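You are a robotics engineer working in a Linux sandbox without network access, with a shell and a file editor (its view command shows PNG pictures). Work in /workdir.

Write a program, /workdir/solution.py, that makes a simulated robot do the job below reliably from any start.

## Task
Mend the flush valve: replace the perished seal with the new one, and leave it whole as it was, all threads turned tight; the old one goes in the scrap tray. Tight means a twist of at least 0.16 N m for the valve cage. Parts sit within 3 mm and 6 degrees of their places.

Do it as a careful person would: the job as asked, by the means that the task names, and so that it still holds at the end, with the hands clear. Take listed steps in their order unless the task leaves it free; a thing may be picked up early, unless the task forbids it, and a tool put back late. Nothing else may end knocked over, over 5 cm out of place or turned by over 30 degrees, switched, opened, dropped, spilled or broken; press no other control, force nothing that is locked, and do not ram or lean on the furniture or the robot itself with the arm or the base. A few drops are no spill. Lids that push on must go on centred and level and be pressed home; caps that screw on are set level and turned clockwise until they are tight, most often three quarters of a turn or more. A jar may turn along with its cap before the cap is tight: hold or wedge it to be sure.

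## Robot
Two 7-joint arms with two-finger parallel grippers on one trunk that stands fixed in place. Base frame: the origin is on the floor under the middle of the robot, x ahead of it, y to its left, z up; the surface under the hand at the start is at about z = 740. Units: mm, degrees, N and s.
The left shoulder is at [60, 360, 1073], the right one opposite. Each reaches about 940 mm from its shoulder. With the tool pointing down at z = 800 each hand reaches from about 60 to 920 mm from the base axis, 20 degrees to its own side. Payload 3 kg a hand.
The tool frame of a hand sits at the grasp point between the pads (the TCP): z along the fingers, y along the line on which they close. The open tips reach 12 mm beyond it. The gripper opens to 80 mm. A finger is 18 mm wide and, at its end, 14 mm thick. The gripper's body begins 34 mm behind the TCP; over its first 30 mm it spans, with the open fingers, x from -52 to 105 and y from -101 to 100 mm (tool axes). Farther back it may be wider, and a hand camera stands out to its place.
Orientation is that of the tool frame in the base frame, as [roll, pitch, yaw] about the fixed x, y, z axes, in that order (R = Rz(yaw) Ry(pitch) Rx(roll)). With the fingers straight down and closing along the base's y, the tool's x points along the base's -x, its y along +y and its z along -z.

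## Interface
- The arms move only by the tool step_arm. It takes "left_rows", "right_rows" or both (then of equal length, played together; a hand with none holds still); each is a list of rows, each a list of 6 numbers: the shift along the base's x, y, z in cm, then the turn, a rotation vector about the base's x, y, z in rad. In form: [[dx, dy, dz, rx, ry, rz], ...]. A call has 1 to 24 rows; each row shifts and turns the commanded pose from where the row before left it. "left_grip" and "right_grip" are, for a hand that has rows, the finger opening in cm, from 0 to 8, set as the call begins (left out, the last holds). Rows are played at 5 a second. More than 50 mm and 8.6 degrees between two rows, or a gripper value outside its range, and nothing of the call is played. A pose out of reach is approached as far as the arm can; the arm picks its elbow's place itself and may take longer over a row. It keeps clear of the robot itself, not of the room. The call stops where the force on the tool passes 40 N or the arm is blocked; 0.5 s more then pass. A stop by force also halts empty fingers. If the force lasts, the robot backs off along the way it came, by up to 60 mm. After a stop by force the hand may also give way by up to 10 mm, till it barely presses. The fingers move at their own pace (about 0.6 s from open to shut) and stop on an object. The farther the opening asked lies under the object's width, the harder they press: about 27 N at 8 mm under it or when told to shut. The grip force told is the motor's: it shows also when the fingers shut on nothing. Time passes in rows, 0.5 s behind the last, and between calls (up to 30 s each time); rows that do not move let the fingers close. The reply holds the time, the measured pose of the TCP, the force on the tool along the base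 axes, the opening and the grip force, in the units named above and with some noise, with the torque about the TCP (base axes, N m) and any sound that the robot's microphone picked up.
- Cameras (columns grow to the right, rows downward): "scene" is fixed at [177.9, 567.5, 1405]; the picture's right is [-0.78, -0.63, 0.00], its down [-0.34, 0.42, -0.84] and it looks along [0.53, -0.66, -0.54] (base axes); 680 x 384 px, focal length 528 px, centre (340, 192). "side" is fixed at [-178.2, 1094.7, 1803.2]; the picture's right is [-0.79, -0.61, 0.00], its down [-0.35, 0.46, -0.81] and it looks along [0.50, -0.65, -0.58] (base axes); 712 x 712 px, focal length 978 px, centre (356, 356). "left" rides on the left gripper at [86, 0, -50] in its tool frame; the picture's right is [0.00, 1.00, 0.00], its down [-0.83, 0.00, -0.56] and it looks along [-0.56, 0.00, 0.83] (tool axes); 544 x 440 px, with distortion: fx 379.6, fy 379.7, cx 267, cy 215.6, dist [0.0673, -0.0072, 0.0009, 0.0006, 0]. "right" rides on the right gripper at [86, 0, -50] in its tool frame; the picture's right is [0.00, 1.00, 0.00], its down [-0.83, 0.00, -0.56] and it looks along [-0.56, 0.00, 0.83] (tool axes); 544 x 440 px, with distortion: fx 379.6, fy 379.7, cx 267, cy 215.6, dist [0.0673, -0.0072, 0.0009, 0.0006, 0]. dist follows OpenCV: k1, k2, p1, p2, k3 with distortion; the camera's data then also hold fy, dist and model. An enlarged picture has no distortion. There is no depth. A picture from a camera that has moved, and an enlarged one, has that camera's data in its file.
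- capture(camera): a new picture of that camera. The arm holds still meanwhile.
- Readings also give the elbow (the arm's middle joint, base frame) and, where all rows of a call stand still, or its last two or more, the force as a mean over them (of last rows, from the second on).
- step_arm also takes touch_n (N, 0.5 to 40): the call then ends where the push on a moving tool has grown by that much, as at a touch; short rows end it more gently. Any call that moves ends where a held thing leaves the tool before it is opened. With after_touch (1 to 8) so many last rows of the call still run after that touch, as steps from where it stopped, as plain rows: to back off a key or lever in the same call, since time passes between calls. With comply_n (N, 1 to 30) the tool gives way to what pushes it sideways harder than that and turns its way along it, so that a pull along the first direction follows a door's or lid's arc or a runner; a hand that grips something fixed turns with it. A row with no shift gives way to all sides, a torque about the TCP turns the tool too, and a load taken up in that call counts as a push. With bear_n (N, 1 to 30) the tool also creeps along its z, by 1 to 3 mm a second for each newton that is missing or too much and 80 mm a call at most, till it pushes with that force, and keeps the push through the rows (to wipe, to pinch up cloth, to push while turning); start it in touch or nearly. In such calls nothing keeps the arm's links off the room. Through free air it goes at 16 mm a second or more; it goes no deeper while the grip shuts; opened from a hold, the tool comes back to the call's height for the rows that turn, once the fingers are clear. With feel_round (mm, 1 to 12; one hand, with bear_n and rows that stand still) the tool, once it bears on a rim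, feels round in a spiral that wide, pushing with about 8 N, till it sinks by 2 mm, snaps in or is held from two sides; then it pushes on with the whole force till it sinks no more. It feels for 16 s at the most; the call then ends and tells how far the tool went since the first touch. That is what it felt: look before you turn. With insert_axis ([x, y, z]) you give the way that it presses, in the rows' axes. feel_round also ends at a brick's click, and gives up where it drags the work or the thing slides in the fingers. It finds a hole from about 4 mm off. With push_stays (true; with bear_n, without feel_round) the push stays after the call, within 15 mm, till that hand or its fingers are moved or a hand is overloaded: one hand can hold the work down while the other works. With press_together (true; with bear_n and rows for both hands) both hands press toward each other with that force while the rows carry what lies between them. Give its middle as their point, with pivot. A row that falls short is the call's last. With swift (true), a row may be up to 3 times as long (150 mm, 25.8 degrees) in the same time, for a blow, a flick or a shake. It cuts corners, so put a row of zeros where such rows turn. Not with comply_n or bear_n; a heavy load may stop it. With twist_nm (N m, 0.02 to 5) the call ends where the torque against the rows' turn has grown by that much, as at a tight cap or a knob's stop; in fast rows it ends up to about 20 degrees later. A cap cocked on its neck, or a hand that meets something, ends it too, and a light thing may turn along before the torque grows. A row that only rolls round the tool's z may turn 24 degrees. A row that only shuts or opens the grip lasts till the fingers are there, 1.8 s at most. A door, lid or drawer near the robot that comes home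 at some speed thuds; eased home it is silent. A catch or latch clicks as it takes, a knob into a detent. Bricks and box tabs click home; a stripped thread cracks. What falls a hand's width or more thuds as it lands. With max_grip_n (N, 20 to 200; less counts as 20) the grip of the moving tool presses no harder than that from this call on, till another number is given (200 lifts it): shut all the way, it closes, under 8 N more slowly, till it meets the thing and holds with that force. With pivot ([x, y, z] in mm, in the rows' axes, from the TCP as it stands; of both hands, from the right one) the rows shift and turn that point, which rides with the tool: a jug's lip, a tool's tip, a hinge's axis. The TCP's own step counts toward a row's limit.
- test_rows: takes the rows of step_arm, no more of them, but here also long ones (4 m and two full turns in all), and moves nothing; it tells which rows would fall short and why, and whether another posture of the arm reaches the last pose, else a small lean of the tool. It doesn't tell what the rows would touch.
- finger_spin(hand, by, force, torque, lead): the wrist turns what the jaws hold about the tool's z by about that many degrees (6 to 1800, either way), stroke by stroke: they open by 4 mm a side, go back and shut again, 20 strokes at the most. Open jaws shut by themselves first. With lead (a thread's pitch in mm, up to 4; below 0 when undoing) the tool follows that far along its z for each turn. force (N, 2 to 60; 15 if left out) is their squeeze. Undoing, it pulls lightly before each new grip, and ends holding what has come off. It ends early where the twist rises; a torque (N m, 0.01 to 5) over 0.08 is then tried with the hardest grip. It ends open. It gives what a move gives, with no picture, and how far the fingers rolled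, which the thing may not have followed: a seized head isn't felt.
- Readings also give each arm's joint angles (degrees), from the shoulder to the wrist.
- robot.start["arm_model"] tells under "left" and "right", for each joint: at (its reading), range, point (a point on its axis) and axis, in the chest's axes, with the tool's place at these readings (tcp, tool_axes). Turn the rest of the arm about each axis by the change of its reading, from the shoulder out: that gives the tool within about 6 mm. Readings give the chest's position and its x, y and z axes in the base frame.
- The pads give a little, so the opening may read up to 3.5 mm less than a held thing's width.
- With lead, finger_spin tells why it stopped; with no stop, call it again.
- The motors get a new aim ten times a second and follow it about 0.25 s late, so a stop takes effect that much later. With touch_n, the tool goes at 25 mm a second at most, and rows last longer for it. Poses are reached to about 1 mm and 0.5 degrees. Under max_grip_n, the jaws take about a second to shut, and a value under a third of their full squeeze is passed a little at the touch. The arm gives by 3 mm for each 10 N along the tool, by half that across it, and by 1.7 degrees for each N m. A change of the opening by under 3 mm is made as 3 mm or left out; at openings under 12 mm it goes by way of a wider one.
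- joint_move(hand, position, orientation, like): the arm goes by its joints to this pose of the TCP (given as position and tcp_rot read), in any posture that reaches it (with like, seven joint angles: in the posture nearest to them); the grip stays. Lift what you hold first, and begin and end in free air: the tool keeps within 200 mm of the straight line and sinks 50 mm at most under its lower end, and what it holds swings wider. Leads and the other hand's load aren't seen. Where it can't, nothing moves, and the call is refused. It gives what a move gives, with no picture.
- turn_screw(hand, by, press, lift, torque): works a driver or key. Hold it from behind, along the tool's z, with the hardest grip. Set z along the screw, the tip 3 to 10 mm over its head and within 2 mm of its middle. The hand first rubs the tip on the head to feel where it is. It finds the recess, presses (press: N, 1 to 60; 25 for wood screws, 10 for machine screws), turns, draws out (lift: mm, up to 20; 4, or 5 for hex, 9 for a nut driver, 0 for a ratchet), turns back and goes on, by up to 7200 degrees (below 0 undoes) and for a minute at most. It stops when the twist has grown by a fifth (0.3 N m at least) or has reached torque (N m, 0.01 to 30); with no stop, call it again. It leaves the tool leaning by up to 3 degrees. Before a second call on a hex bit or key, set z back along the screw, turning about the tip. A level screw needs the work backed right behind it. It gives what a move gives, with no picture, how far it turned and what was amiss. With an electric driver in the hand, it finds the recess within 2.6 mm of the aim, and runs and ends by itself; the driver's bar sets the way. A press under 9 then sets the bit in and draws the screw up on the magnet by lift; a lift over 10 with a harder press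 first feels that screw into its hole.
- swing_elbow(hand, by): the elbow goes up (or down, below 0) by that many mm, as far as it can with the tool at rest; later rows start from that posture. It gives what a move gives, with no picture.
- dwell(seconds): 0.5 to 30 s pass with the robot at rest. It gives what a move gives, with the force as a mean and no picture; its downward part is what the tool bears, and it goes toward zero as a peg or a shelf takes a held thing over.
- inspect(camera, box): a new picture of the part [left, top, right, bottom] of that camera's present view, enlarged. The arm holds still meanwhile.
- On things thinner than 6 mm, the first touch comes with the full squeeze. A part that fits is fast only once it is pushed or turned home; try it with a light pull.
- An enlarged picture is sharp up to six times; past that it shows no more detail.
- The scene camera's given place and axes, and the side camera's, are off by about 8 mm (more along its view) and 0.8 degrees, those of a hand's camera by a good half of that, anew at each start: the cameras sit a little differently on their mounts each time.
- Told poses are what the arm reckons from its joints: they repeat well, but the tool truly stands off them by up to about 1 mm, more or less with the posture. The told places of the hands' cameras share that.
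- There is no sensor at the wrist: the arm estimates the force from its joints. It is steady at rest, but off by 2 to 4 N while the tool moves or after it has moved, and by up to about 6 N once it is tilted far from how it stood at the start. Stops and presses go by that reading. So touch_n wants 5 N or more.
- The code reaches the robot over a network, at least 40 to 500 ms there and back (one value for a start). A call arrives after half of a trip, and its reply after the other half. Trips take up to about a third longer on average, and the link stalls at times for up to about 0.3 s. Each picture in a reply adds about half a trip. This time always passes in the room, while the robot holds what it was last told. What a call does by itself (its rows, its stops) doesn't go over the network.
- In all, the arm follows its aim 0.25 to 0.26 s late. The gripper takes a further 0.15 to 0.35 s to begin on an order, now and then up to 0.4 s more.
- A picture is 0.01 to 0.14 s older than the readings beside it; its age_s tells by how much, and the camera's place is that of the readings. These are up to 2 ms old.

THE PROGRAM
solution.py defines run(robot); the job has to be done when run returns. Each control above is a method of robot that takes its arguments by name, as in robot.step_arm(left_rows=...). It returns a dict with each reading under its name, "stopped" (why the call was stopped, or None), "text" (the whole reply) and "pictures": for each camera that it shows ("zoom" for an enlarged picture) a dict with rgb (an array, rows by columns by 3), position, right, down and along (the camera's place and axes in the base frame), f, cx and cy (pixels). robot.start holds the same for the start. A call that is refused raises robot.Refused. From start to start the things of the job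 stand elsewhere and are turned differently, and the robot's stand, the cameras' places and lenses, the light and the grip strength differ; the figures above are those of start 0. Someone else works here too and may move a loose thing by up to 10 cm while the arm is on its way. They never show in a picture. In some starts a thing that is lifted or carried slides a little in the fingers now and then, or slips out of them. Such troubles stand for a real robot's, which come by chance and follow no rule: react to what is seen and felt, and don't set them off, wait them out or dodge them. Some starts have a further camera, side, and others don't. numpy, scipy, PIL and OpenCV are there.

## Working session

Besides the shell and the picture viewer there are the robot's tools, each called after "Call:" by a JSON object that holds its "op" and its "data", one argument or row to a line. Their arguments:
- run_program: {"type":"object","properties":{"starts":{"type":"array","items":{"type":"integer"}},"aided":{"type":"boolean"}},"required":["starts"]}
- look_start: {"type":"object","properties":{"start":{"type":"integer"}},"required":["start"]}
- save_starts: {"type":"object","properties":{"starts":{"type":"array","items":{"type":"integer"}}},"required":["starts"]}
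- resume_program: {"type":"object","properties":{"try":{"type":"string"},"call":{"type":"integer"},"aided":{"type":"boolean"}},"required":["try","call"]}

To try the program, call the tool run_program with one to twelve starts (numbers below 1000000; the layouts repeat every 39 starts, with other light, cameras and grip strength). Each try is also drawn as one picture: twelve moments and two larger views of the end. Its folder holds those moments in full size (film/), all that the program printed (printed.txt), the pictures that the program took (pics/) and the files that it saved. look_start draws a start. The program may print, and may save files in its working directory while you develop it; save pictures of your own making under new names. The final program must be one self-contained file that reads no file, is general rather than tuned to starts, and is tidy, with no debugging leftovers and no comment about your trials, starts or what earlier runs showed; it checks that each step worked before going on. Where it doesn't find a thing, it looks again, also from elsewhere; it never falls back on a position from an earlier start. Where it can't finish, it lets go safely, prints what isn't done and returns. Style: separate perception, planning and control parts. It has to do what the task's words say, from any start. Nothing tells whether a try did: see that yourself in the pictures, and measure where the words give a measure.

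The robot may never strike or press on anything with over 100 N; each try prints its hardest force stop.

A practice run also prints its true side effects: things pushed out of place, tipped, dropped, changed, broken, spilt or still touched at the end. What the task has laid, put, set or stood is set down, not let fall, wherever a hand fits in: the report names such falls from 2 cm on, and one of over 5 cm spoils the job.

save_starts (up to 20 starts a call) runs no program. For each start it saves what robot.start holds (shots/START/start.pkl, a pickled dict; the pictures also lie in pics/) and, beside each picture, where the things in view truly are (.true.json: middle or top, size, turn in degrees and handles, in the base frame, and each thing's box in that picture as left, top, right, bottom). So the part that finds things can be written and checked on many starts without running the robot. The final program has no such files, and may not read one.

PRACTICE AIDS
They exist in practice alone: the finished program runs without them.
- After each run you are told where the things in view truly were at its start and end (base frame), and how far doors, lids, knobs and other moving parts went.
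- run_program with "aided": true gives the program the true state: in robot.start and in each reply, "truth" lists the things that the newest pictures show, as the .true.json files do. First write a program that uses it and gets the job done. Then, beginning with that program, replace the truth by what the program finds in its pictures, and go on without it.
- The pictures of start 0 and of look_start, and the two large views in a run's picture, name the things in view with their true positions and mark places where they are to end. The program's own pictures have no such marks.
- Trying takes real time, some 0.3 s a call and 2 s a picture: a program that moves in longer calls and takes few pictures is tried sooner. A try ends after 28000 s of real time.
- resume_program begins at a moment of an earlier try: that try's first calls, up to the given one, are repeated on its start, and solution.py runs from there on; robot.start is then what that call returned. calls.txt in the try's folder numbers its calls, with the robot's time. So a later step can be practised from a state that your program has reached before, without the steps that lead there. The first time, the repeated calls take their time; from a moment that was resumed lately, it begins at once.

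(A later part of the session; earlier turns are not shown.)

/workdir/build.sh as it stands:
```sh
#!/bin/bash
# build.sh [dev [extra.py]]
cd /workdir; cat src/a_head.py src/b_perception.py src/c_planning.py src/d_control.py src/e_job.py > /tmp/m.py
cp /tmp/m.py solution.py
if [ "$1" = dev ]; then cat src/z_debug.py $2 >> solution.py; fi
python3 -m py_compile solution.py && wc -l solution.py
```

```bash
cd /workdir && cat src/c_planning.py src/d_control.py
```

```text
# ------------------------------------------------------------------- planning

Pose = namedtuple("Pose", "position rotation")
Grip = namedtuple("Grip", "pose tilt")

OPEN_FOR_SEAL = 69.0


def attitude(heading, tilt=0.0, spin=0.0):
    """The tool pointing down, tilted toward a heading and then spun about its own axis."""
    return Rotation.from_euler("ZYZ", [heading, 180 - tilt, spin], degrees=True)


def side_pose(axis, heading, z, back=0.0):
    """The tool level, camera on top, pointing at an upright axis from some way back."""
    return Pose(at(axis, z) - back * heading_vector(heading), attitude(heading, 90, 180))


def grip_pose(centre, heading, tilt):
    """The fingers astride a flat seal, their tips just above what it lies on."""
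    rise = 12 * np.cos(np.radians(tilt)) + 6 * abs(np.sin(np.radians(tilt))) - 3
    return Pose(centre + rise * UP, attitude(heading, tilt))


def raised(pose, by):
    return Pose(pose.position + by * UP, pose.rotation)


def between(a, b, share):
    turn = (b.rotation * a.rotation.inv()).as_rotvec()
    return Pose(a.position + share * (b.position - a.position), Rotation.from_rotvec(share * turn) * a.rotation)


def hand_underside():
    """Points on the underside of the open hand with its camera, in the tool frame."""
    gap = OPEN_FOR_SEAL / 2
    faces = [((-20, 20), (-101, 101), -34), ((-32, 32), (-101, 101), -62), ((-53, -20), (-21, 21), -54),
             ((90, 106), (-23, 23), -35), ((64, 116), (-23, 23), -55), ((20, 70), (-12, 12), -72),
             ((-55, 55), (-55, 55), -105)]
    for side in (1, -1):
        for thickness, z in ((14, 12), (20, -12), (27, -30)):
            faces.append(((-9, 9), (side * gap, side * (gap + thickness)), z))
    return np.array([(x, y, z) for xs, ys, z in faces
                     for x in np.linspace(*xs, int(abs(xs[1] - xs[0])) // 8 + 2)
                     for y in np.linspace(*ys, int(abs(ys[1] - ys[0])) // 8 + 2)])


HAND_UNDERSIDE = hand_underside()


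class Reach:
    """What one arm can reach, judged by the distance from its shoulder to its wrist."""

    FLANGE, WRIST_OFFSET, LONGEST = 207.0, 88.0, 702.0

    def __init__(self, shoulder):
        self.shoulder = shoulder

    def bearing(self, place):
        return float(np.degrees(np.arctan2(place[1] - self.shoulder[1], place[0] - self.shoulder[0])))

    def stretch(self, pose):
        axis = pose.rotation.apply(UP)
        flange = pose.position - self.FLANGE * axis - self.shoulder
        along = flange @ axis
        return np.hypot(along, np.linalg.norm(flange - along * axis) - self.WRIST_OFFSET)

    def allows(self, pose):
        return self.stretch(pose) < self.LONGEST

    def gaze(self, target, heading, height, tilt=0):
        """A pose at this height whose camera looks at the target, tilted more where reach needs it."""
        for more in range(tilt, 36, 5):
            rotation = attitude(heading, more)
            eye, looks = rotation.apply(CAMERA_AT), rotation.apply(CAMERA_LOOKS)
            pose = Pose(target - eye - looks * (target[2] - eye[2] - height) / looks[2], rotation)
            if self.allows(pose):
                break
        return pose


class Terrain:
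    """Heights of what stands on the table round the valve.

    The valve is known by its shape. Whatever else hides the table is taken to rise
    steeply from its outline.
    """

    CELL, HALF, STEEPNESS, TALLEST = 2.0, 520.0, 1.8, 270.0
    MARGINS = (16, 12, 8, 5, 3)

    def __init__(self, valve):
        self.valve = valve
        self.points = grid(valve, self.HALF, self.CELL, TABLE)
        self.bare = self.box(valve, *PLATE[:2], border=8)
        self.levels = {}

    def circle(self, centre, radius):
        return np.linalg.norm(self.points[..., :2] - centre[:2], axis=-1) <= radius

    def box(self, origin, xs, ys, heading=0.0, border=0.0):
        offset = self.points - origin
        x, y = offset @ heading_vector(heading), offset @ heading_vector(heading + 90)
        return (x > xs[0] - border) & (x < xs[1] + border) & (y > ys[0] - border) & (y < ys[1] + border)

    def add(self, view):
        """Note where a hand's camera sees bare table, past its own fingers and past the stack."""
        mask = view.bare_table()
        mask[int(0.7 * len(mask)):] = False
        eye = view.pose()[0]
        sight = (eye - self.points)[..., :2] * 195 / (eye[2] - TABLE)
        offset = (self.valve - self.points)[..., :2]
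        share = np.clip((offset * sight).sum(axis=-1) / ((sight * sight).sum(axis=-1) + 1e-9), 0, 1)
        past_stack = np.linalg.norm(offset - sight * share[..., None], axis=-1) > 36
        self.bare |= (view.sample(mask, self.points) > 0.5) & past_stack

    def is_bare(self, spot, radius):
        return self.bare[self.circle(spot, radius)].mean() > 0.98

    def update(self, seals=(), target=None, stack=None):
        """Work the heights out anew.

        seals lie in the way; target is a seal to be picked up; stack is None while the
        stack stands on the valve, else the place and heading at which the right hand holds it.
        """
        hidden = ~self.bare
        if target is not None:
            hidden &= ~self.circle(target, 38)
        hidden = cv2.morphologyEx(hidden.astype(np.uint8), cv2.MORPH_OPEN, disc(2))
        rise = np.minimum(cv2.distanceTransform(hidden, cv2.DIST_L2, 5) * self.CELL * self.STEEPNESS, self.TALLEST)
        heights = np.where(hidden > 0, TABLE + rise, 0).astype(np.float32)
        solids = [(self.box(self.valve, *PLATE[:2]), PLATE[2])]
        solids += [(self.circle(self.valve + [x, y, 0], radius), top) for x, y, radius, top in POSTS]
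        solids += [(self.circle(seal, 30), TABLE + SEAL.height) for seal in seals]
        if stack is None:
            solids += [(self.circle(self.valve, 39), TABLE + 90), (self.circle(self.valve, 29), TABLE + 195)]
        else:
            place, heading = stack
            solids += [(self.circle(place, 45), TABLE + 178),
                       (self.box(place, (-110, -30), (-103, 103), heading), TABLE + 178),
                       (self.box(place, (-330, -30), (-60, 60), heading), TABLE + 260)]
        for region, top in solids:
            heights[region] = np.maximum(heights[region], top)
        self.levels = {m: cv2.dilate(heights, disc(round(m / self.CELL))) + m for m in self.MARGINS}

    def clearance(self, poses):
        """How wide a margin the hand keeps in all these poses."""
        points = np.vstack([p.position + p.rotation.apply(HAND_UNDERSIDE) for p in poses])
        cells = np.round((points[:, :2] - self.points[0, 0, :2]) / self.CELL).astype(int)
        rows, columns = np.clip(cells, 0, len(self.points) - 1).T
        return next((m for m in self.MARGINS if np.all(points[:, 2] > self.levels[m][rows, columns])), 0)

    def route(self, start, goal):
        """The lowest way up, across and down that keeps well clear."""
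        for z in TABLE + np.array([0, 55, 95, 130, 175, 225, 300]):
            a, b = (raised(p, max(z - p.position[2], 0)) for p in (start, goal))
            if self.clearance([between(a, b, s) for s in np.linspace(0, 1, 30)]) >= 12:
                break
        return [a] * (z > start.position[2] + 1) + [b] * (z > goal.position[2] + 1) + [goal]


def plan_grip(terrain, reach, centre, tilts, heading=None):
    """The best way to stand astride a seal, or None; tilts come in order of preference."""
    bearing = reach.bearing(centre)
    liked = bearing if heading is None else heading
    best, best_score = None, -np.inf
    for rank, tilt in enumerate(tilts):
        for turn in range(-100, 101, 5):
            pose = grip_pose(centre, bearing + turn, tilt)
            if not (reach.allows(pose) and reach.allows(raised(pose, 80))):
                continue
            margin = terrain.clearance([raised(pose, by) for by in (0, 40, 80)])
            score = margin - 0.03 * abs(bearing + turn - liked) - (7 + rank) * (rank > 0)
            if margin and score > best_score:
                best, best_score = Grip(pose, tilt), score
        if best_score > 8:
            break
    return best


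def plan_rest(terrain, left, right, tilt, other):
    """A free place on the table for a seal, within reach of both hands if may be, and the grip there."""
    offsets = [(x, y) for x in (-125, -160, -195) for y in range(-30, 181, 30)]
    offsets += [(x, y) for x in (-80, -30) for y in (150, 200, 250)]

    def drawback(place):
        handy = right.allows(grip_pose(place, right.bearing(place), 10))
        return apart(place, terrain.valve) + 500 * (not handy)

    for place in sorted((at(terrain.valve + [x, y, 0], SEAL_ON_TABLE) for x, y in offsets), key=drawback):
        if terrain.is_bare(place, 50) and (other is None or apart(place, other) > 110):
            grip = plan_grip(terrain, left, place, [tilt], heading=-50)
            if grip and terrain.clearance([grip.pose]) >= 12:
                return place, grip
    raise Trouble("there is no free place to lay a seal down")


def plan_park(view, reach, valve, seal):
    """A free place and a heading for the right hand to hold the stack at, away from the new seal."""
    heading = -15.0
    places = [valve + [x, y, 0] for x, y in
              ((-140, -190), (-145, -230), (-150, -270), (-190, -190), (-190, -250), (-110, -170), (-150, -330))]
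    places = [p for p in places if reach.stretch(side_pose(p, heading, TUBE_GRIP)) > 265 and is_free(view, p, 48)]
    if not places:
        raise Trouble("there is no free place to hold the stack")
    return max(places, key=lambda p: min(apart(p, seal), 220)), heading


# -------------------------------------------------------------------- control

STILL = np.zeros(6)

# Joint angles that pick the arm's posture, with the tool down and with it level.
POSTURES = {("left", "down"): [0, 20, 0, 100, 0, 60, 0], ("left", "level"): [-15, 40, 40, 110, 115, 50, 10],
            ("right", "down"): [0, 0, 0, 110, 0, 70, 10], ("right", "level"): [60, 15, -18, 125, -125, 60, -28]}


class Link:
    """The robot with its latest readings."""

    def __init__(self, robot):
        self.robot, self.readings = robot, robot.start

    def call(self, name, **arguments):
        try:
            reply = getattr(self.robot, name)(**arguments)
        except self.robot.Refused as refusal:
            raise Trouble(f"{name} was refused: {refusal}") from refusal
        self.readings = {**self.readings, **reply}
        return reply


class Arm:
    """One arm with its hand and its camera."""

    def __init__(self, link, side):
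        self.link, self.side = link, side
        shoulder = link.readings["arm_model"][side]["point"][0]
        self.reach = Reach(np.add(link.readings["chest position"], shoulder))
        self.mount = np.zeros(6)
        self.posture = "down"

    def read(self, name):
        return np.array(self.link.readings[f"{self.side}_{name}"], float)

    @property
    def pose(self):
        return Pose(self.read("position"), Rotation.from_euler("xyz", self.read("tcp_rot"), degrees=True))

    @property
    def width(self):
        return float(self.read("width"))

    @property
    def closing_line(self):
        return self.pose.rotation.apply([0, 1, 0])

    def look(self):
        return View(self.link.call("capture", camera=self.side)["pictures"][self.side], self.mount)

    def way_to(self, goal):
        """Shift and rotation vector from the present pose to another."""
        now = self.pose
        return np.r_[goal.position - now.position, (goal.rotation * now.rotation.inv()).as_rotvec()]

    def play(self, rows, opening=None, **guards):
        """Play rows of shifts and rotation vectors; returns why they were stopped, or None."""
        arguments = {f"{self.side}_rows": (np.array(rows) / [10, 10, 10, 1, 1, 1]).tolist(), **guards}
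        if opening is not None:
            arguments[f"{self.side}_grip"] = opening / 10
        return self.link.call("step_arm", **arguments)["stopped"]

    def grip(self, opening):
        self.play([STILL], opening)

    def move(self, goal, opening=None, step=40.0, **guards):
        """Set out straight for a pose; returns why the hand was stopped, or None."""
        way = self.way_to(goal)
        count = int(max(np.linalg.norm(way[:3]) / step, np.degrees(np.linalg.norm(way[3:])) / 8)) + 1
        for done in range(0, count, 24):
            stop = self.play([way / count] * min(24, count - done), opening, **guards)
            if stop:
                return stop
        return None

    def go(self, goal, opening=None, step=40.0, within=3.0):
        """Go straight to a pose through free air, and make sure of the arrival."""
        for _ in range(4):
            stop = self.move(goal, opening, step)
            if stop and "left the tool" not in stop:
                raise Trouble(f"the {self.side} arm was stopped: {stop}")
            way = self.way_to(goal)
            miss, twist = np.linalg.norm(way[:3]), np.degrees(np.linalg.norm(way[3:]))
            if miss <= within and twist < 2:
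                return
        if miss > max(within, 3) or twist > 4:
            raise Trouble(f"the {self.side} arm falls {miss:.0f} mm short of a pose")

    def feel_way(self, goal, touch):
        """Go gently to a pose; tells whether it was reached without meeting anything firm."""
        for _ in range(5):
            before = np.linalg.norm(self.way_to(goal)[:3])
            stop = self.move(goal, step=4, touch_n=touch)
            left = np.linalg.norm(self.way_to(goal)[:3])
            if not stop or left < 2.5:
                return True
            if before - left < 4:
                break
        return False

    def change_posture(self, goal, posture):
        """Go by the joints to a pose in free air, with the tool down or level."""
        with warnings.catch_warnings():
            warnings.simplefilter("ignore")  # a level tool has no unique roll and yaw
            angles = goal.rotation.as_euler("xyz", degrees=True)
        stop = self.link.call("joint_move", hand=self.side, position=goal.position.tolist(),
                              orientation=angles.tolist(), like=POSTURES[self.side, posture])["stopped"]
        if stop:
            raise Trouble(f"the {self.side} arm was stopped: {stop}")
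        self.posture = posture


class Wrench:
    """The left hand turning the cage from the side, stroke by stroke."""

    STROKE, OPEN = 47.0, 72.0

    def __init__(self, arm, axis):
        self.arm, self.axis = arm, axis
        self.anticlockwise_end = arm.reach.bearing(axis) - 8
        self.clockwise_end = self.anticlockwise_end - self.STROKE
        self.middle = self.clockwise_end + 20
        self.drift = np.zeros(6)

    def pose(self, heading, back=0.0, z=CAGE_GRIP):
        return side_pose(self.axis, heading, z, back)

    def stand_by(self):
        """Come level in front of the cage."""
        self.arm.change_posture(self.pose(self.middle, 140, OVERHEAD + 10), "level")
        self.arm.go(self.pose(self.middle, 90), opening=78, step=30)

    def engage(self, heading):
        self.arm.go(self.pose(self.middle), step=15)
        self.arm.go(self.pose(heading), within=1)
        self.drift = np.zeros(6)

    def withdraw(self):
        self.arm.grip(78)
        self.arm.go(self.pose(self.middle))
        self.arm.go(self.pose(self.middle, 90), step=25)

    def leave(self, rest):
        self.arm.go(self.pose(self.middle, 140, OVERHEAD + 10))
        self.arm.change_posture(rest, "down")

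    def turning(self, angle, count):
        """Rows that turn by an angle and follow the thread."""
        return [np.array([0, 0, THREAD_PITCH * angle / 360, 0, 0, np.radians(angle)]) / count] * count

    def check_hold(self):
        if abs(self.arm.width - CAGE_WIDTH) > 4:
            raise Trouble("the fingers did not close on the cage")

    def stroke(self, angle):
        """Shut the fingers and turn; returns why the hand was stopped, or None."""
        stop = self.arm.play([STILL] * 4 + self.turning(angle, 7), opening=0)
        self.check_hold()
        return stop

    def rewind(self, heading, lead_in=0.0):
        """Open the fingers and swing back, the last bit the way the next stroke will go.

        A hand that grips cannot tell where it would stand free, so the place is
        corrected by what was left over after the last swing.
        """
        goal = self.pose(heading)
        way = np.r_[self.drift[:5], self.arm.way_to(goal)[5] - np.radians(lead_in)]
        count = int(abs(np.degrees(way[5])) / 8) + 1
        rows = [STILL] * 4 + [way / count] * count + (self.turning(lead_in, 2) if lead_in else [])
        if self.arm.play(rows, opening=self.OPEN):
            self.arm.go(goal)
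        self.drift = self.arm.way_to(goal)

    def comes_up(self):
        """Whether the gripped cage follows a light pull."""
        z = self.arm.pose.position[2]
        self.arm.play([np.r_[2 * UP, 0, 0, 0]] * 2 + [STILL])
        rise = self.arm.pose.position[2] - z
        self.arm.play([np.r_[-2 * UP, 0, 0, 0]] * 2)
        return rise > 3

    def unscrew(self):
        """Turn the cage off its thread; returns the angle that took."""
        self.engage(self.clockwise_end)
        self.arm.grip(0)
        self.check_hold()
        first = (self.arm.closing_line[:2], self.arm.pose.position[:2])
        for count in range(1, 31):
            self.stroke(self.STROKE)
            if count == 1:
                self.feel_axis(first, (self.arm.closing_line[:2], self.arm.pose.position[:2]))
            if count >= 8 and self.comes_up():
                return count * self.STROKE
            self.rewind(self.clockwise_end)
        raise Trouble("the cage does not come off its thread")

    def feel_axis(self, *grips):
        """Each grip centres the hand on the cage along its closing line; two give the axis."""
        lines = np.array([line for line, _ in grips])
        if abs(np.linalg.det(lines)) > 0.5:
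            felt = np.linalg.solve(lines, [line @ place for line, place in grips])
            if apart(felt, self.axis) < 5:
                self.axis = at(felt, TABLE)

    def twist_held(self):
        """Turn a little more and let go; returns the twist that the cage bore, in N m."""
        self.arm.play(self.turning(-3, 3) + [STILL] * 3)
        loaded = self.arm.read("moment")[2]
        self.arm.play([STILL] * 6, opening=self.OPEN)
        return loaded - self.arm.read("moment")[2]

    def tighten(self, thread):
        """Screw the cage down, briskly at first and by feel toward the end of its thread."""
        self.engage(self.anticlockwise_end)
        for _ in range(30):
            brisk = thread > 170
            thread -= self.STROKE
            if brisk:
                if self.stroke(-self.STROKE):
                    thread = 0
            else:
                self.arm.grip(0)
                self.check_hold()
                stop = self.arm.play(self.turning(-self.STROKE, 20), twist_nm=0.5)
                if (stop or thread < 30) and self.twist_held() > 0.3:
                    return
            self.rewind(self.anticlockwise_end, lead_in=0 if thread > 170 else -3)
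        raise Trouble("the cage does not come tight")
```

```bash
cd /workdir && cat src/e_job.py src/z_debug.py
```

```text
# -------------------------------------------------------------------- the job

Hold = namedtuple("Hold", "offset tilt")  # where a held seal's middle is, in the tool frame

NUDGES = [np.array([x, y, 0.0]) for x, y in ((0, 0), (1.5, 0), (-1.5, 0), (0, 1.5), (0, -1.5))]


class Job:
    def __init__(self, robot):
        self.link = Link(robot)
        self.left, self.right = Arm(self.link, "left"), Arm(self.link, "right")
        self.start_pictures = robot.start["pictures"]
        self.stop_ring = self.terrain = self.wrench = None
        self.new_seal = self.old_seal = None  # where they were last seen on the table
        self.parked = None  # place and heading while the right hand holds the stack aside
        self.right_marks = []
        self.to_do = ["replace the seal", "lay the old seal in the scrap tray"]

    @property
    def valve(self):
        return at(self.stop_ring.centre, TABLE)

    def do(self):
        self.survey()
        thread = self.unscrew_cage()
        self.lift_stack()
        try:
            self.remove_old_seal()
            self.fit_new_seal()
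            self.to_do.remove("replace the seal")
        except Trouble as trouble:
            print(f"The seals could not be swapped: {trouble}.")
            self.let_go(self.left)
        self.return_stack()
        self.tighten_cage(thread)
        self.to_do.remove("put the valve together, tight")
        self.scrap_old_seal()
        self.to_do.remove("lay the old seal in the scrap tray")

    # Getting about and looking

    def refresh(self, target=None):
        seals = [s for s in (self.new_seal, self.old_seal) if s is not None and s is not target]
        self.terrain.update(seals, target, self.parked)

    def travel(self, arm, goal, opening=None, step=40.0, within=3.0):
        route = self.terrain.route(arm.pose, goal)
        for pose in route[:-1]:
            arm.go(pose, opening, step, within=6)
        arm.go(goal, opening, step, within)

    def look_at(self, arm, target, heading, height=OVERHEAD, tilt=0):
        """A picture from above everything; where the arm falls short, from as far as it gets."""
        here = arm.pose
        if here.position[2] < OVERHEAD - 60:
            arm.move(raised(here, OVERHEAD - here.position[2]))
        arm.move(arm.reach.gaze(target, heading, height, tilt), opening=80)
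        arm.play([STILL])
        return arm.look()

    def rest_pose(self, arm):
        if arm is self.left:
            return Pose(at(self.valve + [-130, 300, 0], OVERHEAD + 30), attitude(-45))
        return Pose(at(self.valve + [-170, -350, 0], OVERHEAD + 50), attitude(0))

    def search(self, arm, new, last_seen):
        """Look for a seal on the table, first where it was and then all about."""
        sweeps = [(-130, 60, 0), (20, 230, 0), (110, 0, -45), (-130, -130, 0), (-120, 380, 0), (110, -30, 35)]
        targets = [(self.valve + [x, y, 0], turn) for x, y, turn in sweeps]
        if last_seen is not None:
            targets.insert(0, (at(last_seen, TABLE), 0))
        for target, turn in targets:
            if self.parked and target[1] < self.valve[1] - 100:
                continue
            view = self.look_at(arm, target, arm.reach.bearing(target) + turn, OVERHEAD + 20, -10)
            self.terrain.add(view)
            place = spot_seal(view, new, SEAL_ON_TABLE, target)
            if place is not None and (not new or self.is_new_seal(view, place)):
                return place
        return None

    @staticmethod
    def is_new_seal(view, place):
        """A printed red ring does not have the seal's shape at the table's height."""
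        fit = fit_ring(Outline(view, SEAL, place, 10, hole=True), place, loose=(10, 10, 2))
        return fit is not None and fit.error < 1.2 and abs(fit.centre[2] - place[2]) < 15

    # Finding the things

    def valve_guesses(self):
        yield from rank_stop_rings([View(picture) for picture in self.start_pictures.values()])
        for x, y in ((650, 150), (650, -50), (800, 100), (550, 400)):
            target = np.array([x, y, TABLE])
            view = self.look_at(self.left, target, self.left.reach.bearing(target), OVERHEAD + 100)
            yield from spot_stop_rings(view)

    def sight_valve(self, guess):
        """Look at a green thing from two places on high; returns those views if it is the stop ring."""
        arm = self.left
        overview = self.look_at(arm, at(guess + [-40, 70, 0], TABLE), -10, OVERHEAD + 80, -15)
        places = [place for place in spot_stop_rings(overview) if apart(place, guess) < 80]
        if not places:
            return None
        self.stop_ring = Landmark(STOP_RING, places[0])
        closer = self.look_at(arm, places[0], arm.reach.bearing(places[0]) - 35)
        if not all(self.stop_ring.add(view, slack=22) for view in (overview, closer)):
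            return None
        calibrate(arm.mount, [self.stop_ring])
        return [overview, closer]

    def measure_valve(self):
        """Turn the left hand close over the stop ring, to learn its place and the camera's mount."""
        arm = self.left
        bearing = arm.reach.bearing(self.valve)
        for tilt in range(0, 25, 4):
            above = Pose(self.stop_ring.centre - attitude(bearing, tilt).apply(50 * UP), attitude(bearing, tilt))
            if arm.reach.allows(raised(above, 60)):
                break
        seen = 0
        for index, spin in enumerate((80, 20, -40)):
            pose = Pose(above.position, attitude(bearing, tilt, spin))
            if index == 0:
                arm.go(raised(pose, 70), within=6)
            arm.go(pose, step=20)
            seen += self.stop_ring.add(arm.look(), slack=12)
        arm.go(raised(arm.pose, 70), within=6)
        if seen < 2:
            raise Trouble("the stop ring does not show from close by")
        calibrate(arm.mount, [self.stop_ring])

    def survey(self):
        views = next(filter(None, map(self.sight_valve, self.valve_guesses())), None)
        if views is None:
            raise Trouble("the valve was not found")
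        self.measure_valve()
        self.terrain = Terrain(self.valve)
        views.append(View(self.start_pictures["left"], self.left.mount))
        for view in views:
            self.terrain.add(view)
        places = (spot_seal(view, True, SEAL_ON_TABLE, self.valve) for view in views)
        self.new_seal = self.search(self.left, True, next((p for p in places if p is not None), None))
        if self.new_seal is None:
            raise Trouble("the new seal was not found")

    # The cage and the stack

    def stop_ring_height(self, view, expected):
        """Height of the stop ring if it stands on the valve's axis near the expected one, else None."""
        centre = at(self.valve, expected)
        fit = fit_ring(Outline(view, STOP_RING, centre, 14), centre, loose=(0.4, 0.4, 20))
        if fit is None or fit.error > 1.5 or apart(fit.centre, centre) > 4:
            return None
        return fit.centre[2]

    def watch_valve(self):
        """A picture of the valve from the left, clear of the right hand."""
        rotation = attitude(-70, 25)
        eye = at(self.valve, TABLE + 105) - 340 * rotation.apply(CAMERA_LOOKS)
        self.refresh()
        self.travel(self.left, Pose(eye - rotation.apply(CAMERA_AT), rotation), opening=80)
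        return self.left.look()

    def unscrew_cage(self):
        self.right.go(self.rest_pose(self.right), within=30)
        self.wrench = Wrench(self.left, self.valve)
        self.wrench.stand_by()
        self.tight_height = self.stop_ring_height(self.left.look(), STOP_RING_HEIGHT)
        self.to_do.append("put the valve together, tight")
        thread = self.wrench.unscrew()
        self.wrench.withdraw()
        self.wrench.leave(self.rest_pose(self.left))
        return thread

    def stack_route(self):
        """Poses of the right hand from above the valve to above the place where the stack waits."""
        place, heading = self.parked
        high, low = SEAL_ON_SEAT + 20 + STACK_HANG, TABLE + 22 + STACK_HANG
        return [side_pose(self.tube_pose.position, 0, high), side_pose(self.valve - [112, 0, 0], -5, high),
                side_pose(self.valve - [125, 20, 0], -5, low), side_pose(place, heading, low)]

    def check_tube(self):
        if abs(self.right.width - TUBE_WIDTH) > 4:
            raise Trouble("the right hand does not hold the tube")

    def lift_stack(self):
        arm = self.right
        self.loose_height = self.stop_ring_height(self.watch_valve(), STOP_RING_HEIGHT + 6)
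        view = self.look_at(arm, self.valve + [-130, -190, 0], 15, OVERHEAD + 60, -10)
        park = plan_park(view, arm.reach, self.valve, self.new_seal)
        arm.change_posture(side_pose(self.valve, 0, OVERHEAD + 10, 150), "level")
        arm.go(side_pose(self.valve, 0, TUBE_GRIP, 90), opening=60, step=30)
        self.right_marks = [Landmark(STOP_RING, at(self.valve, self.loose_height or STOP_RING_HEIGHT + 6), 1.0)]
        for seen in (view, arm.look()):
            self.right_marks[0].add(seen, slack=22)
        calibrate(arm.mount, self.right_marks)
        self.terrain.add(view)
        arm.go(side_pose((self.valve + self.wrench.axis) / 2, 0, TUBE_GRIP), step=15, within=0.7)
        arm.grip(0)
        self.check_tube()
        self.tube_pose, self.parked = arm.pose, park
        route = self.stack_route()
        if not arm.feel_way(route[0], touch=12):
            raise Trouble("the stack does not lift off")
        for pose in route[1:]:
            arm.go(pose, step=18)
            self.check_tube()
        arm.feel_way(side_pose(*park, TABLE + STACK_HANG - 2), touch=10)
        if self.stop_ring_height(self.left.look(), STOP_RING_HEIGHT + 6) is not None:
            raise Trouble("the cage stayed on the valve")

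    def return_stack(self):
        arm = self.right
        self.watch_valve()
        self.check_tube()
        route = self.stack_route()
        for pose in route[:0:-1]:
            arm.go(pose, step=18)
            self.check_tube()
        for nudge in NUDGES:
            nudge = nudge[[1, 0, 2]]
            arm.go(Pose(route[0].position + nudge, route[0].rotation), step=18, within=0.7)
            self.check_tube()
            self.left.look()
            if arm.feel_way(Pose(self.tube_pose.position + nudge - UP, route[0].rotation), touch=8):
                height = self.stop_ring_height(self.left.look(), STOP_RING_HEIGHT + 6)
                if height is not None and height < (self.loose_height or STOP_RING_HEIGHT + 6) + 2.5:
                    break
            arm.go(raised(arm.pose, route[0].position[2] - arm.pose.position[2]), step=10)
        else:
            raise Trouble("the stack does not go back on the valve")
        arm.grip(60)
        self.parked = None
        arm.go(side_pose(self.valve, 0, TUBE_GRIP, 90), step=20)
        arm.go(side_pose(self.valve, 0, OVERHEAD + 10, 150))
        arm.change_posture(self.rest_pose(arm), "down")

    def tighten_cage(self, thread):
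        self.left.go(raised(self.left.pose, 50), within=10)
        self.wrench.stand_by()
        for _ in range(3):
            self.wrench.tighten(thread)
            self.wrench.withdraw()
            height = self.stop_ring_height(self.left.look(), STOP_RING_HEIGHT)
            if height is not None and abs(height - (self.tight_height or STOP_RING_HEIGHT)) < 1.5:
                break
            thread = 0
        else:
            raise Trouble("the cage is not back at its height")
        self.wrench.leave(self.rest_pose(self.left))

    # The seals

    def seat_grip(self, tilts):
        return plan_grip(self.terrain, self.left.reach, at(self.valve, SEAL_ON_SEAT), tilts, heading=-55)

    def put_down(self, arm, pose):
        """Carry a held seal to a grip pose and leave it there; returns a picture from above."""
        self.travel(arm, raised(pose, 40), step=25)
        arm.go(pose, step=10)
        arm.grip(64)
        arm.go(raised(pose, 80), step=25)
        return arm.look()

    def lay_aside(self, tilt, new):
        """Lay the seal in the left hand on a free part of the table; returns where it is seen, or None."""
        self.refresh()
        place, grip = plan_rest(self.terrain, self.left.reach, self.right.reach, tilt,
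                                self.old_seal if new else self.new_seal)
        return spot_seal(self.put_down(self.left, grip.pose), new, SEAL_ON_TABLE, place, 100)

    def remove_old_seal(self):
        arm = self.left
        for _ in range(3):
            self.refresh()
            grip = self.seat_grip([0, 6, 12, 18, 24])
            if grip is None:
                raise Trouble("the left hand cannot get at the seat")
            self.seat_tilt = grip.tilt
            self.travel(arm, raised(grip.pose, 35), opening=OPEN_FOR_SEAL)
            arm.go(raised(grip.pose, -3), step=12, within=1.5)
            arm.grip(51)
            on_seat = arm.width > 53.5  # the spigot keeps a seal round
            arm.go(raised(grip.pose, 25), step=6)
            self.old_seal = self.lay_aside(grip.tilt, new=False)
            if self.old_seal is not None or not on_seat:
                return
        raise Trouble("the old seal does not come off")

    def stand_astride(self, arm, new, tilts, heading=None):
        """Bring the open fingers astride a seal on the table, following it if it is moved.

        Returns the grip and the seal's place.
        """
        name = "new_seal" if new else "old_seal"
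        last_seen = getattr(self, name)
        for _ in range(8):
            if getattr(self, name) is None:
                setattr(self, name, self.search(arm, new, last_seen))
            last_seen = getattr(self, name)
            if last_seen is None:
                break
            self.refresh(target=last_seen)
            grip = plan_grip(self.terrain, arm.reach, last_seen, tilts, heading)
            if grip is None:
                raise Trouble(f"the {arm.side} hand cannot get at the seal")
            self.travel(arm, raised(grip.pose, 80), opening=OPEN_FOR_SEAL)
            above = arm.look()
            place = spot_seal(above, new, SEAL_ON_TABLE, last_seen, 130)
            setattr(self, name, place)
            if place is None or apart(place, last_seen) > 7:
                continue
            mark = Landmark(SEAL, place)
            if new and mark.add(above, slack=6):
                calibrate(arm.mount, [self.stop_ring, mark])
            arm.go(Pose(at(mark.centre, grip.pose.position[2]), grip.pose.rotation), step=16, within=8)
            if not new:
                return grip, place
            if mark.outlines and mark.add(arm.look(), slack=3):
                calibrate(arm.mount, [self.stop_ring, mark])
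                return grip, mark.centre
            arm.go(raised(grip.pose, 80))
        raise Trouble("a seal was not found")

    def pinch(self, arm, width):
        """Close on a soft seal till the opening really is about that width."""
        arm.grip(width)
        if arm.width > width + 1:
            arm.grip(2 * width - arm.width - 1.5)

    def seal_in_hand(self, expected):
        """Where the new seal's middle is in the left hand, or None unless it is there and flat."""
        arm = self.left
        view, pose = arm.look(), arm.pose
        centre = pose.position + pose.rotation.apply(expected)
        fit = fit_ring(Outline(view, SEAL, centre, 12, hole=True), centre, loose=(1, 1, 1), lean=3,
                       squeeze=(arm.closing_line, arm.width + 0.3))
        if fit is None or fit.error > 0.6 or fit.normal[2] < np.cos(np.radians(7)):
            return None
        return pose.rotation.inv().apply(fit.centre - pose.position)

    def fetch_new_seal(self, width):
        """Pick the new seal up so that it can go on the seat; returns the hold, or None to try again."""
        arm = self.left
        tilts = [self.seat_tilt] + [t for t in (0, 10, -10, 18, -18, 25) if t != self.seat_tilt]
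        grip, centre = self.stand_astride(arm, True, tilts, heading=-45)
        offset = arm.pose.rotation.inv().apply(centre - arm.pose.position) * [1, 0, 1]
        self.pinch(arm, width)
        arm.go(raised(arm.pose, 35), step=8, within=6)
        offset = self.seal_in_hand(offset)
        if offset is None:
            self.put_down(arm, grip.pose)
            return None
        self.new_seal = None
        self.refresh()
        if self.seat_grip([grip.tilt]) is None:
            self.new_seal = self.lay_aside(grip.tilt, new=True)
            return None
        return Hold(offset, grip.tilt)

    def lower_on_seat(self, hold):
        """Bring the held seal down over the spigot; tells whether it went on."""
        arm = self.left
        seat, offset = at(self.valve, SEAL_ON_SEAT), hold.offset
        rotation = self.seat_grip([hold.tilt]).pose.rotation
        self.travel(arm, Pose(seat + 24 * UP - rotation.apply(offset), rotation), step=25)
        for nudge in NUDGES:
            offset = self.seal_in_hand(offset)
            if offset is None:
                return False
            down = Pose(seat + nudge - rotation.apply(offset), rotation)
            arm.go(raised(down, 11), step=6, within=0.5)
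            squeezed = arm.width
            for _ in range(3):
                arm.move(down, step=2, touch_n=6)
                short = arm.pose.position[2] - down.position[2]
                if short < 7.5:
                    break
            if arm.width > max(squeezed + 1, 54):  # the spigot has pressed the seal round again
                return True
            arm.go(raised(down, 24), step=6)
        return False

    def is_seated(self, view):
        seat = at(self.valve, SEAL_ON_SEAT)
        fit = fit_ring(Outline(view, SEAL, seat, 14), seat)
        return fit is not None and fit.error < 0.7 and apart(fit.centre, seat) < 2

    def fit_new_seal(self):
        arm = self.left
        width = 52.0
        for _ in range(7):
            hold = self.fetch_new_seal(width)
            if hold is None:
                width = max(width - 0.5, 50.5)
            elif self.lower_on_seat(hold):
                arm.grip(64)
                arm.go(raised(arm.pose, 70), step=20)
                if self.is_seated(arm.look()):
                    return
            else:
                self.new_seal = self.lay_aside(hold.tilt, new=True)
        raise Trouble("the new seal does not go on its seat")

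    def find_tray(self):
        for x, y, turn in ((-30, -260, 0), (-60, -330, -25), (-60, -160, 20), (60, -300, 30), (-150, -450, 0)):
            target = self.valve + [x, y, 0]
            view = self.look_at(self.right, target, self.right.reach.bearing(target) + turn, OVERHEAD + 30, -10)
            self.terrain.add(view)
            tray = spot_tray(view, target)
            if tray is not None:
                return tray
        raise Trouble("the scrap tray was not found")

    def scrap_old_seal(self):
        arm = self.right
        for _ in range(4):
            tray, along = self.find_tray()
            grip, place = self.stand_astride(arm, False, [0, 10, 18, -10])
            self.pinch(arm, 51)
            self.old_seal = None
            self.refresh()
            heading = (along - arm.reach.bearing(tray)) % 180 - 90 + arm.reach.bearing(tray)
            pose = grip_pose(at(tray, SEAL_IN_TRAY + 1), heading, grip.tilt)
            view = self.put_down(arm, pose)
            place = spot_seal(view, False, SEAL_IN_TRAY, tray, 100)
            if place is not None and apart(place, tray) < 30:
                return
        raise Trouble("the old seal is not in the scrap tray")

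    # Ending

    def let_go(self, arm):
        """Open a hand that points down, and raise it."""
        arm.grip(70)
        arm.move(raised(arm.pose, max(OVERHEAD - arm.pose.position[2], 0)))

    def clear_hands(self):
        for arm in (self.left, self.right):
            if arm.posture == "down":
                self.let_go(arm)


def run(robot):
    job = Job(robot)
    try:
        job.do()
    except Trouble as trouble:
        print(f"Stopped: {trouble}.")
    job.clear_hands()
    print("Not done: " + "; ".join(job.to_do) + "." if job.to_do else "The valve is mended.")


# ---- development only
_run = run
def run(robot):
    import functools, traceback, time, json
    np.set_printoptions(precision=2, suppress=True, linewidth=250)
    log = open('log.txt', 'w', buffering=1); state = {'n': 0, 't': 0}
    def short(x):
        if isinstance(x, Pose): return f"P{x.position}"
        if isinstance(x, Grip):
            y = x.pose.rotation.apply([0, 1, 0]); return f"G{x.pose.position}h{np.degrees(np.arctan2(-y[0], y[1])):.0f}t{x.tilt}"
        if isinstance(x, Fit): return f"F{x.centre}lean{np.degrees(np.arccos(min(1,x.normal[2]))):.1f}e{x.error:.2f}"
        if isinstance(x, (list, tuple)): return '(' + ','.join(short(e) for e in x) + ')'
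        if isinstance(x, float): return f"{x:.2f}"
        if isinstance(x, (View, Outline, Landmark, Terrain, Reach, Arm)): return ''
        return str(x)
    def wrap(owner, name, enter=False):
        f = owner[name] if isinstance(owner, dict) else getattr(owner, name)
        @functools.wraps(f)
        def g(*a, **k):
            if enter: print(f"== {name} (call {state['n']}, t={state['t']})", file=log)
            r = f(*a, **k)
            if name == 'calibrate': r2 = f"{a[0][:3]}{np.degrees(a[0][3:])}" + ''.join(f" {m.centre}x{len(m.outlines)}" for m in a[1])
            else: r2 = short(r)
            if not enter or r is not None: print(f"   -> {name}: {r2}", file=log)
            return r
        if isinstance(owner, dict): owner[name] = g
        else: setattr(owner, name, g)
    for n in ('fit_ring', 'calibrate', 'spot_seal', 'spot_tray', 'plan_grip', 'plan_rest', 'plan_park', 'rank_stop_rings'): wrap(globals(), n)
    for n in DEBUG_STEPS:
        if hasattr(Job, n): wrap(Job, n, True)
    for n in ('stop_ring_height', 'seal_in_hand', 'is_seated'):
        if hasattr(Job, n): wrap(Job, n)
    for n in ('comes_up', 'twist_held'): wrap(Wrench, n)
    call = Link.call
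    def logged(self, name, **a):
        r = call(self, name, **a); state['n'] += 1; R = self.readings; state['t'] = R['time']
        h = a.get('hand') or a.get('camera') or ('left' if 'left_rows' in a else 'right')
        if h not in ('left', 'right'): h = 'left'
        M = Rotation.from_euler('xyz', R[h + '_tcp_rot'], degrees=True).as_matrix()
        extra = [l for l in r['text'].split('\n') if not l.startswith(('left', 'right', 'chest', 'time', 'stops so far', 'picture', 'truth'))]
        t = r.get('truth') or []
        if isinstance(t, dict): t = t.get('things', [])
        tr = {x['name']: f"{x['name'].split()[0][:3]}{x['name'].split()[-1][:4]}{x['centre']}y{x.get('yaw')}t{x.get('tilt')}".replace('.0', '').replace(' ', '') for x in t if 'centre' in x}
        ch = [v for k, v in tr.items() if state.get(k) != v]; state.update(tr)
        g = a.get(h + '_grip')
        print(f"[{state['n']}] {R['time']} {name[:4]} {h[0]} n{len(a.get(h+'_rows',[]))}{'' if g is None else ' g%.1f'%(g*10)} p={R[h+'_position']} h={np.degrees(np.arctan2(-M[0,1],M[1,1])):.1f} tl={np.degrees(np.arccos(np.clip(-M[2,2],-1,1))):.1f} F={R[h+'_force']} Mz={R[h+'_moment'][2]} w={R[h+'_width']}/{R[h+'_grasp_force']}".replace(', ', ',')
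              + (' q=' + str([round(x) for x in R[h + '_joint angles']]).replace(' ', '') if name != 'capture' else '') + ' ' + ' | '.join(extra)[:110 if name != 'capture' else 0] + ' ' + ' '.join(ch), file=log)
        return r
    Link.call = logged
    try: (globals().get('dev_run') or _run)(robot)
    except Exception: traceback.print_exc(file=log); print(traceback.format_exc()[-600:])
DEBUG_STEPS = ('survey', 'measure_valve', 'search', 'unscrew_cage', 'lift_stack', 'remove_old_seal', 'lay_aside', 'stand_astride', 'fetch_new_seal', 'lower_on_seat', 'return_stack', 'tighten_cage', 'scrap_old_seal', 'clear_hands')
```

```bash
cd /workdir && cat tp.py truth.py list.py show.py; ./build.sh dev; python3 list.py | head -45
```

```text
import sys,json,glob,time; sys.path.insert(0,'/tmp')
from m import *
from truth import truth,start
np.set_printoptions(precision=1,suppress=True,linewidth=220)
def load(f,mount=None):
    p=json.load(open(f[:-4]+'.json')); p['rgb']=cv2.imread(f)[...,::-1].copy(); return View(p,mount)
if __name__=='__main__':
  for s in range(39):
    T=truth(s); V=np.array(T['stop ring']['centre']); S=np.array(T['new seal']['centre']); st=start(s); out=f'{s}'
    for cam in ('left','right','scene','side'):
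        v=View(st['pictures'][cam]); out+=f' |{cam[:2]} '+' '.join('%.0f'%apart(g,V) for g in spot_stop_rings(v))
    for cam in ('left','right'):
        v=View(st['pictures'][cam]); 
        n=spot_seal(v,True,SEAL_ON_TABLE,V); o=spot_seal(v,False,SEAL_ON_TABLE,V)
        out+=f' |{cam[:2]} new '+('-' if n is None else '%.0f'%apart(n,S))+' old '+('-' if o is None else str((o-V)[:2]))
    t=spot_tray(v,V+[0,-200,0]); out+=' |tray '+('-' if t is None else f'{(t[0]-V-[-25,-270,0])[:2]} {t[1]:.0f}')
    print(out)
import json,glob,numpy as np,pickle
def truth(s):
    T={}
    for f in glob.glob(f'shots/{s%39}/pics/*.true.json'):
        for t in json.load(open(f))['things']:
            if 'centre' in t: T[t['name']]=t
    return T
def start(s): return pickle.load(open(f'shots/{s}/start.pkl','rb'))
if __name__=='__main__':
    for s in range(39):
        T=truth(s); V=np.array(T['valve cage']['centre']); S=np.array(T['new seal']['centre']); L=T.get('leaflet')
        print(s,V[:2],'d%.0f al%.0f'%(np.hypot(V[0]-60,V[1]-360),np.degrees(np.arctan2(V[1]-360,V[0]-60))),'seal',(S-V)[:2],'d%.0f'%np.hypot(S[0]-60,S[1]-360),'leaf',(np.array(L['centre'])-V)[:2],L['yaw'])
    print(T['leaflet'],[k for k in T])
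    st=start(3); print(st.keys(), {k:(v if k!='rgb' else v.shape) for k,v in st['pictures']['left'].items()}, {k:(v if k!='rgb' else v.shape) for k,v in st['pictures']['scene'].items()}); print(st['arm_model']['left'])
import json,glob,pickle
import numpy as np
for s in range(39):
    th={}
    for f in glob.glob(f'shots/{s}/pics/*.true.json'):
        for t in json.load(open(f))['things']: th[t['name']]=t
    d=pickle.load(open(f'shots/{s}/start.pkl','rb'))
    c=np.array(th['valve cage']['centre'])
    g=lambda n:(np.array(th[n].get('centre',th[n].get('top')))-c)[:2] if n in th else None
    print(s, len(d['pictures']), c, th['valve cage']['yaw'],'seal',g('new seal'),'tray',g('scrap tray'),'leaf',g('leaflet'), th.get('leaflet',{}).get('yaw'),[n for n in th if n not in('flush button','lift tube','new seal','perished seal','scrap tray','stop ring','valve cage')], d['left_position'], d['right_position'])
import cv2,numpy as np,glob,sys
# show.py run idx... : montage of the run's pictures (indices into sorted list after start pics); hand pictures turned upright with r
run=sorted(glob.glob(f'runs/{sys.argv[1]}*'))[-1]
fs=[f for f in sorted(glob.glob(run+'/pics/*.png')) if '/000_' not in f]
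args=sys.argv[2:]
rot='r' in args; args=[a for a in args if a!='r']
cols=3; W=600
for a in args:
    if a.startswith('c'): cols=int(a[1:])
    if a.startswith('w'): W=int(a[1:])
idx=[int(a) for a in args if a.lstrip('-').isdigit()] or range(len(fs))
ims=[]
for i in idx:
    im=cv2.imread(fs[i]); 
    if rot: im=im[::-1,::-1]
    im=cv2.resize(im,(W,int(W*440/544)),interpolation=cv2.INTER_CUBIC)
    cv2.putText(im,fs[i].split('/')[-1][:-4],(5,20),0,0.6,(0,0,255),2); ims.append(im)
cols=min(cols,len(ims))
while len(ims)%cols: ims.append(ims[0]*0)
cv2.imwrite('/tmp/a.png',np.vstack([np.hstack(ims[i:i+cols]) for i in range(0,len(ims),cols)]))
print(len(fs),[fs[i].split('/')[-1] for i in idx])
1307 solution.py
0 4 [710. -20. 819.] -90.0 seal [-172.   66.] tray [ -25. -270.] leaf None None [] [629.2, 190.2, 1105.2] [557.9, -261.0, 1194.0]
1 4 [660. 130. 819.] -90.0 seal [ 57. 175.] tray [ -25. -270.] leaf None None [] [505.5, 351.0, 1129.0] [581.6, -123.2, 1166.8]
2 4 [710.  30. 819.] -90.0 seal [-52. 155.] tray [ -25. -270.] leaf None None [] [493.9, 251.9, 1183.2] [546.0, -233.0, 1149.4]
3 4 [610.  30. 819.] -90.0 seal [-10. 245.] tray [ -25. -270.] leaf None None [] [603.9, 342.8, 1170.7] [555.1, -152.9, 1168.3]
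4 4 [660. 130. 819.] -90.0 seal [-71. 106.] tray [ -25. -270.] leaf None None [] [571.1, 389.8, 1089.5] [547.6, -185.8, 1155.5]
5 4 [760. -20. 819.] -90.0 seal [  9. 224.] tray [ -25. -270.] leaf None None [] [646.7, 222.2, 1085.8] [612.8, -293.0, 1123.4]
6 4 [710.  80. 819.] -90.0 seal [-155.   86.] tray [ -25. -270.] leaf None None [] [517.1, 235.7, 1125.4] [552.5, -202.0, 1162.0]
7 4 [760. -70. 819.] -90.0 seal [ 10. 167.] tray [ -25. -270.] leaf None None [] [590.7, 198.4, 1101.7] [581.9, -348.6, 1105.6]
8 4 [710.  30. 819.] -90.0 seal [-26. 213.] tray [ -25. -270.] leaf None None [] [450.1, 254.0, 1098.5] [595.8, -254.2, 1106.7]
9 4 [610.  80. 819.] -90.0 seal [-103.   64.] tray [ -25. -270.] leaf None None [] [519.1, 321.2, 1163.8] [600.9, -149.1, 1145.8]
10 4 [710.  80. 819.] -90.0 seal [-107.  110.] tray [ -25. -270.] leaf None None [] [512.4, 326.6, 1096.5] [554.2, -134.4, 1188.7]
11 4 [660.  80. 819.] -90.0 seal [-32. 150.] tray [ -25. -270.] leaf None None [] [568.6, 274.1, 1094.6] [591.4, -220.5, 1164.1]
12 4 [810. 130. 819.] -90.0 seal [  8. 176.] tray [ -25. -270.] leaf None None [] [535.9, 387.3, 1115.1] [631.3, -162.6, 1160.0]
13 4 [760.  80. 819.] -90.0 seal [-152.  -57.] tray [ -25. -270.] leaf None None [] [637.5, 235.9, 1100.0] [604.1, -197.7, 1137.7]
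14 4 [660. 130. 819.] -90.0 seal [ 21. 173.] tray [ -25. -270.] leaf None None [] [485.9, 369.5, 1168.1] [665.1, -142.2, 1192.4]
15 4 [760.  30. 819.] -90.0 seal [-15. 194.] tray [ -25. -270.] leaf None None [] [491.5, 184.5, 1095.7] [597.3, -265.1, 1149.4]
16 4 [660.  30. 819.] -90.0 seal [-75. 228.] tray [ -25. -270.] leaf None None [] [511.8, 288.7, 1104.7] [483.0, -208.8, 1191.3]
17 4 [760.  30. 819.] -90.0 seal [-128.  275.] tray [ -25. -270.] leaf None None [] [562.4, 284.6, 1191.2] [567.5, -262.6, 1143.5]
18 4 [660.  30. 819.] -90.0 seal [-173.  -30.] tray [ -25. -270.] leaf [206.  13.] -74.0 ['leaflet'] [587.6, 161.0, 1094.6] [617.4, -242.7, 1177.8]
19 4 [610.  80. 819.] -90.0 seal [-10. 212.] tray [ -25. -270.] leaf [309. 103.] -93.0 ['leaflet'] [614.2, 309.5, 1121.1] [592.2, -164.5, 1141.9]
20 4 [760.  80. 819.] -90.0 seal [  2. 207.] tray [ -25. -270.] leaf None None [] [488.1, 261.7, 1098.1] [571.8, -160.9, 1105.3]
21 4 [660. 130. 819.] -90.0 seal [90.  1.] tray [ -25. -270.] leaf None None [] [590.8, 343.1, 1158.4] [572.0, -178.3, 1083.5]
22 4 [610.  80. 819.] -90.0 seal [ 17. 256.] tray [ -25. -270.] leaf [302. 157.] -84.0 ['leaflet'] [587.2, 315.7, 1108.4] [545.2, -174.6, 1112.0]
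23 4 [610. -20. 819.] -90.0 seal [133. -69.] tray [ -25. -270.] leaf None None [] [540.1, 129.5, 1116.8] [461.2, -303.6, 1127.4]
24 4 [610. -20. 819.] -90.0 seal [ 52. 146.] tray [ -25. -270.] leaf None None [] [619.5, 158.4, 1178.7] [478.7, -240.5, 1181.4]
25 4 [660. -20. 819.] -90.0 seal [ 34. 216.] tray [ -25. -270.] leaf [252.  65.] -106.0 ['leaflet'] [662.6, 198.3, 1161.3] [541.2, -235.1, 1128.9]
26 4 [660.  80. 819.] -90.0 seal [125. 179.] tray [ -25. -270.] leaf None None [] [551.7, 316.0, 1134.7] [599.4, -147.3, 1086.1]
27 4 [710.  80. 819.] -90.0 seal [-200.   99.] tray [ -25. -270.] leaf None None [] [464.6, 245.3, 1164.0] [592.5, -235.6, 1127.8]
28 4 [760.  80. 819.] -90.0 seal [-41. 165.] tray [ -25. -270.] leaf None None [] [548.0, 328.5, 1180.8] [607.1, -173.5, 1095.2]
29 4 [760. -20. 819.] -90.0 seal [ 87. 120.] tray [ -25. -270.] leaf None None [] [626.8, 220.1, 1160.2] [531.1, -229.0, 1163.8]
30 4 [810. 130. 819.] -90.0 seal [-25. 160.] tray [ -25. -270.] leaf None None [] [490.2, 229.1, 1133.0] [499.5, -155.3, 1122.8]
31 4 [610. -20. 819.] -90.0 seal [ 56. 140.] tray [ -25. -270.] leaf None None [] [627.6, 274.4, 1179.1] [476.0, -265.8, 1149.5]
32 4 [660.  30. 819.] -90.0 seal [  2. 165.] tray [ -25. -270.] leaf None None [] [554.4, 282.1, 1086.8] [605.9, -191.0, 1186.0]
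33 4 [660. -70. 819.] -90.0 seal [-94. 250.] tray [ -25. -270.] leaf None None [] [534.4, 126.7, 1178.2] [579.6, -354.6, 1118.6]
34 4 [760.  30. 819.] -90.0 seal [-162.    6.] tray [ -25. -270.] leaf None None [] [522.2, 234.1, 1178.5] [489.2, -226.8, 1091.2]
35 4 [710. -20. 819.] -90.0 seal [ 42. 201.] tray [ -25. -270.] leaf None None [] [626.5, 251.2, 1087.5] [505.4, -189.2, 1181.5]
36 4 [710.  80. 819.] -90.0 seal [-84. 144.] tray [ -25. -270.] leaf None None [] [459.1, 279.4, 1173.9] [577.1, -203.0, 1135.8]
37 4 [760.  80. 819.] -90.0 seal [-42. 162.] tray [ -25. -270.] leaf None None [] [468.5, 258.5, 1156.9] [551.7, -127.4, 1133.4]
38 4 [660.  80. 819.] -90.0 seal [-14. 191.] tray [ -25. -270.] leaf [256. 120.] -78.0 ['leaflet'] [609.3, 314.2, 1089.4] [514.2, -106.7, 1167.9]
```

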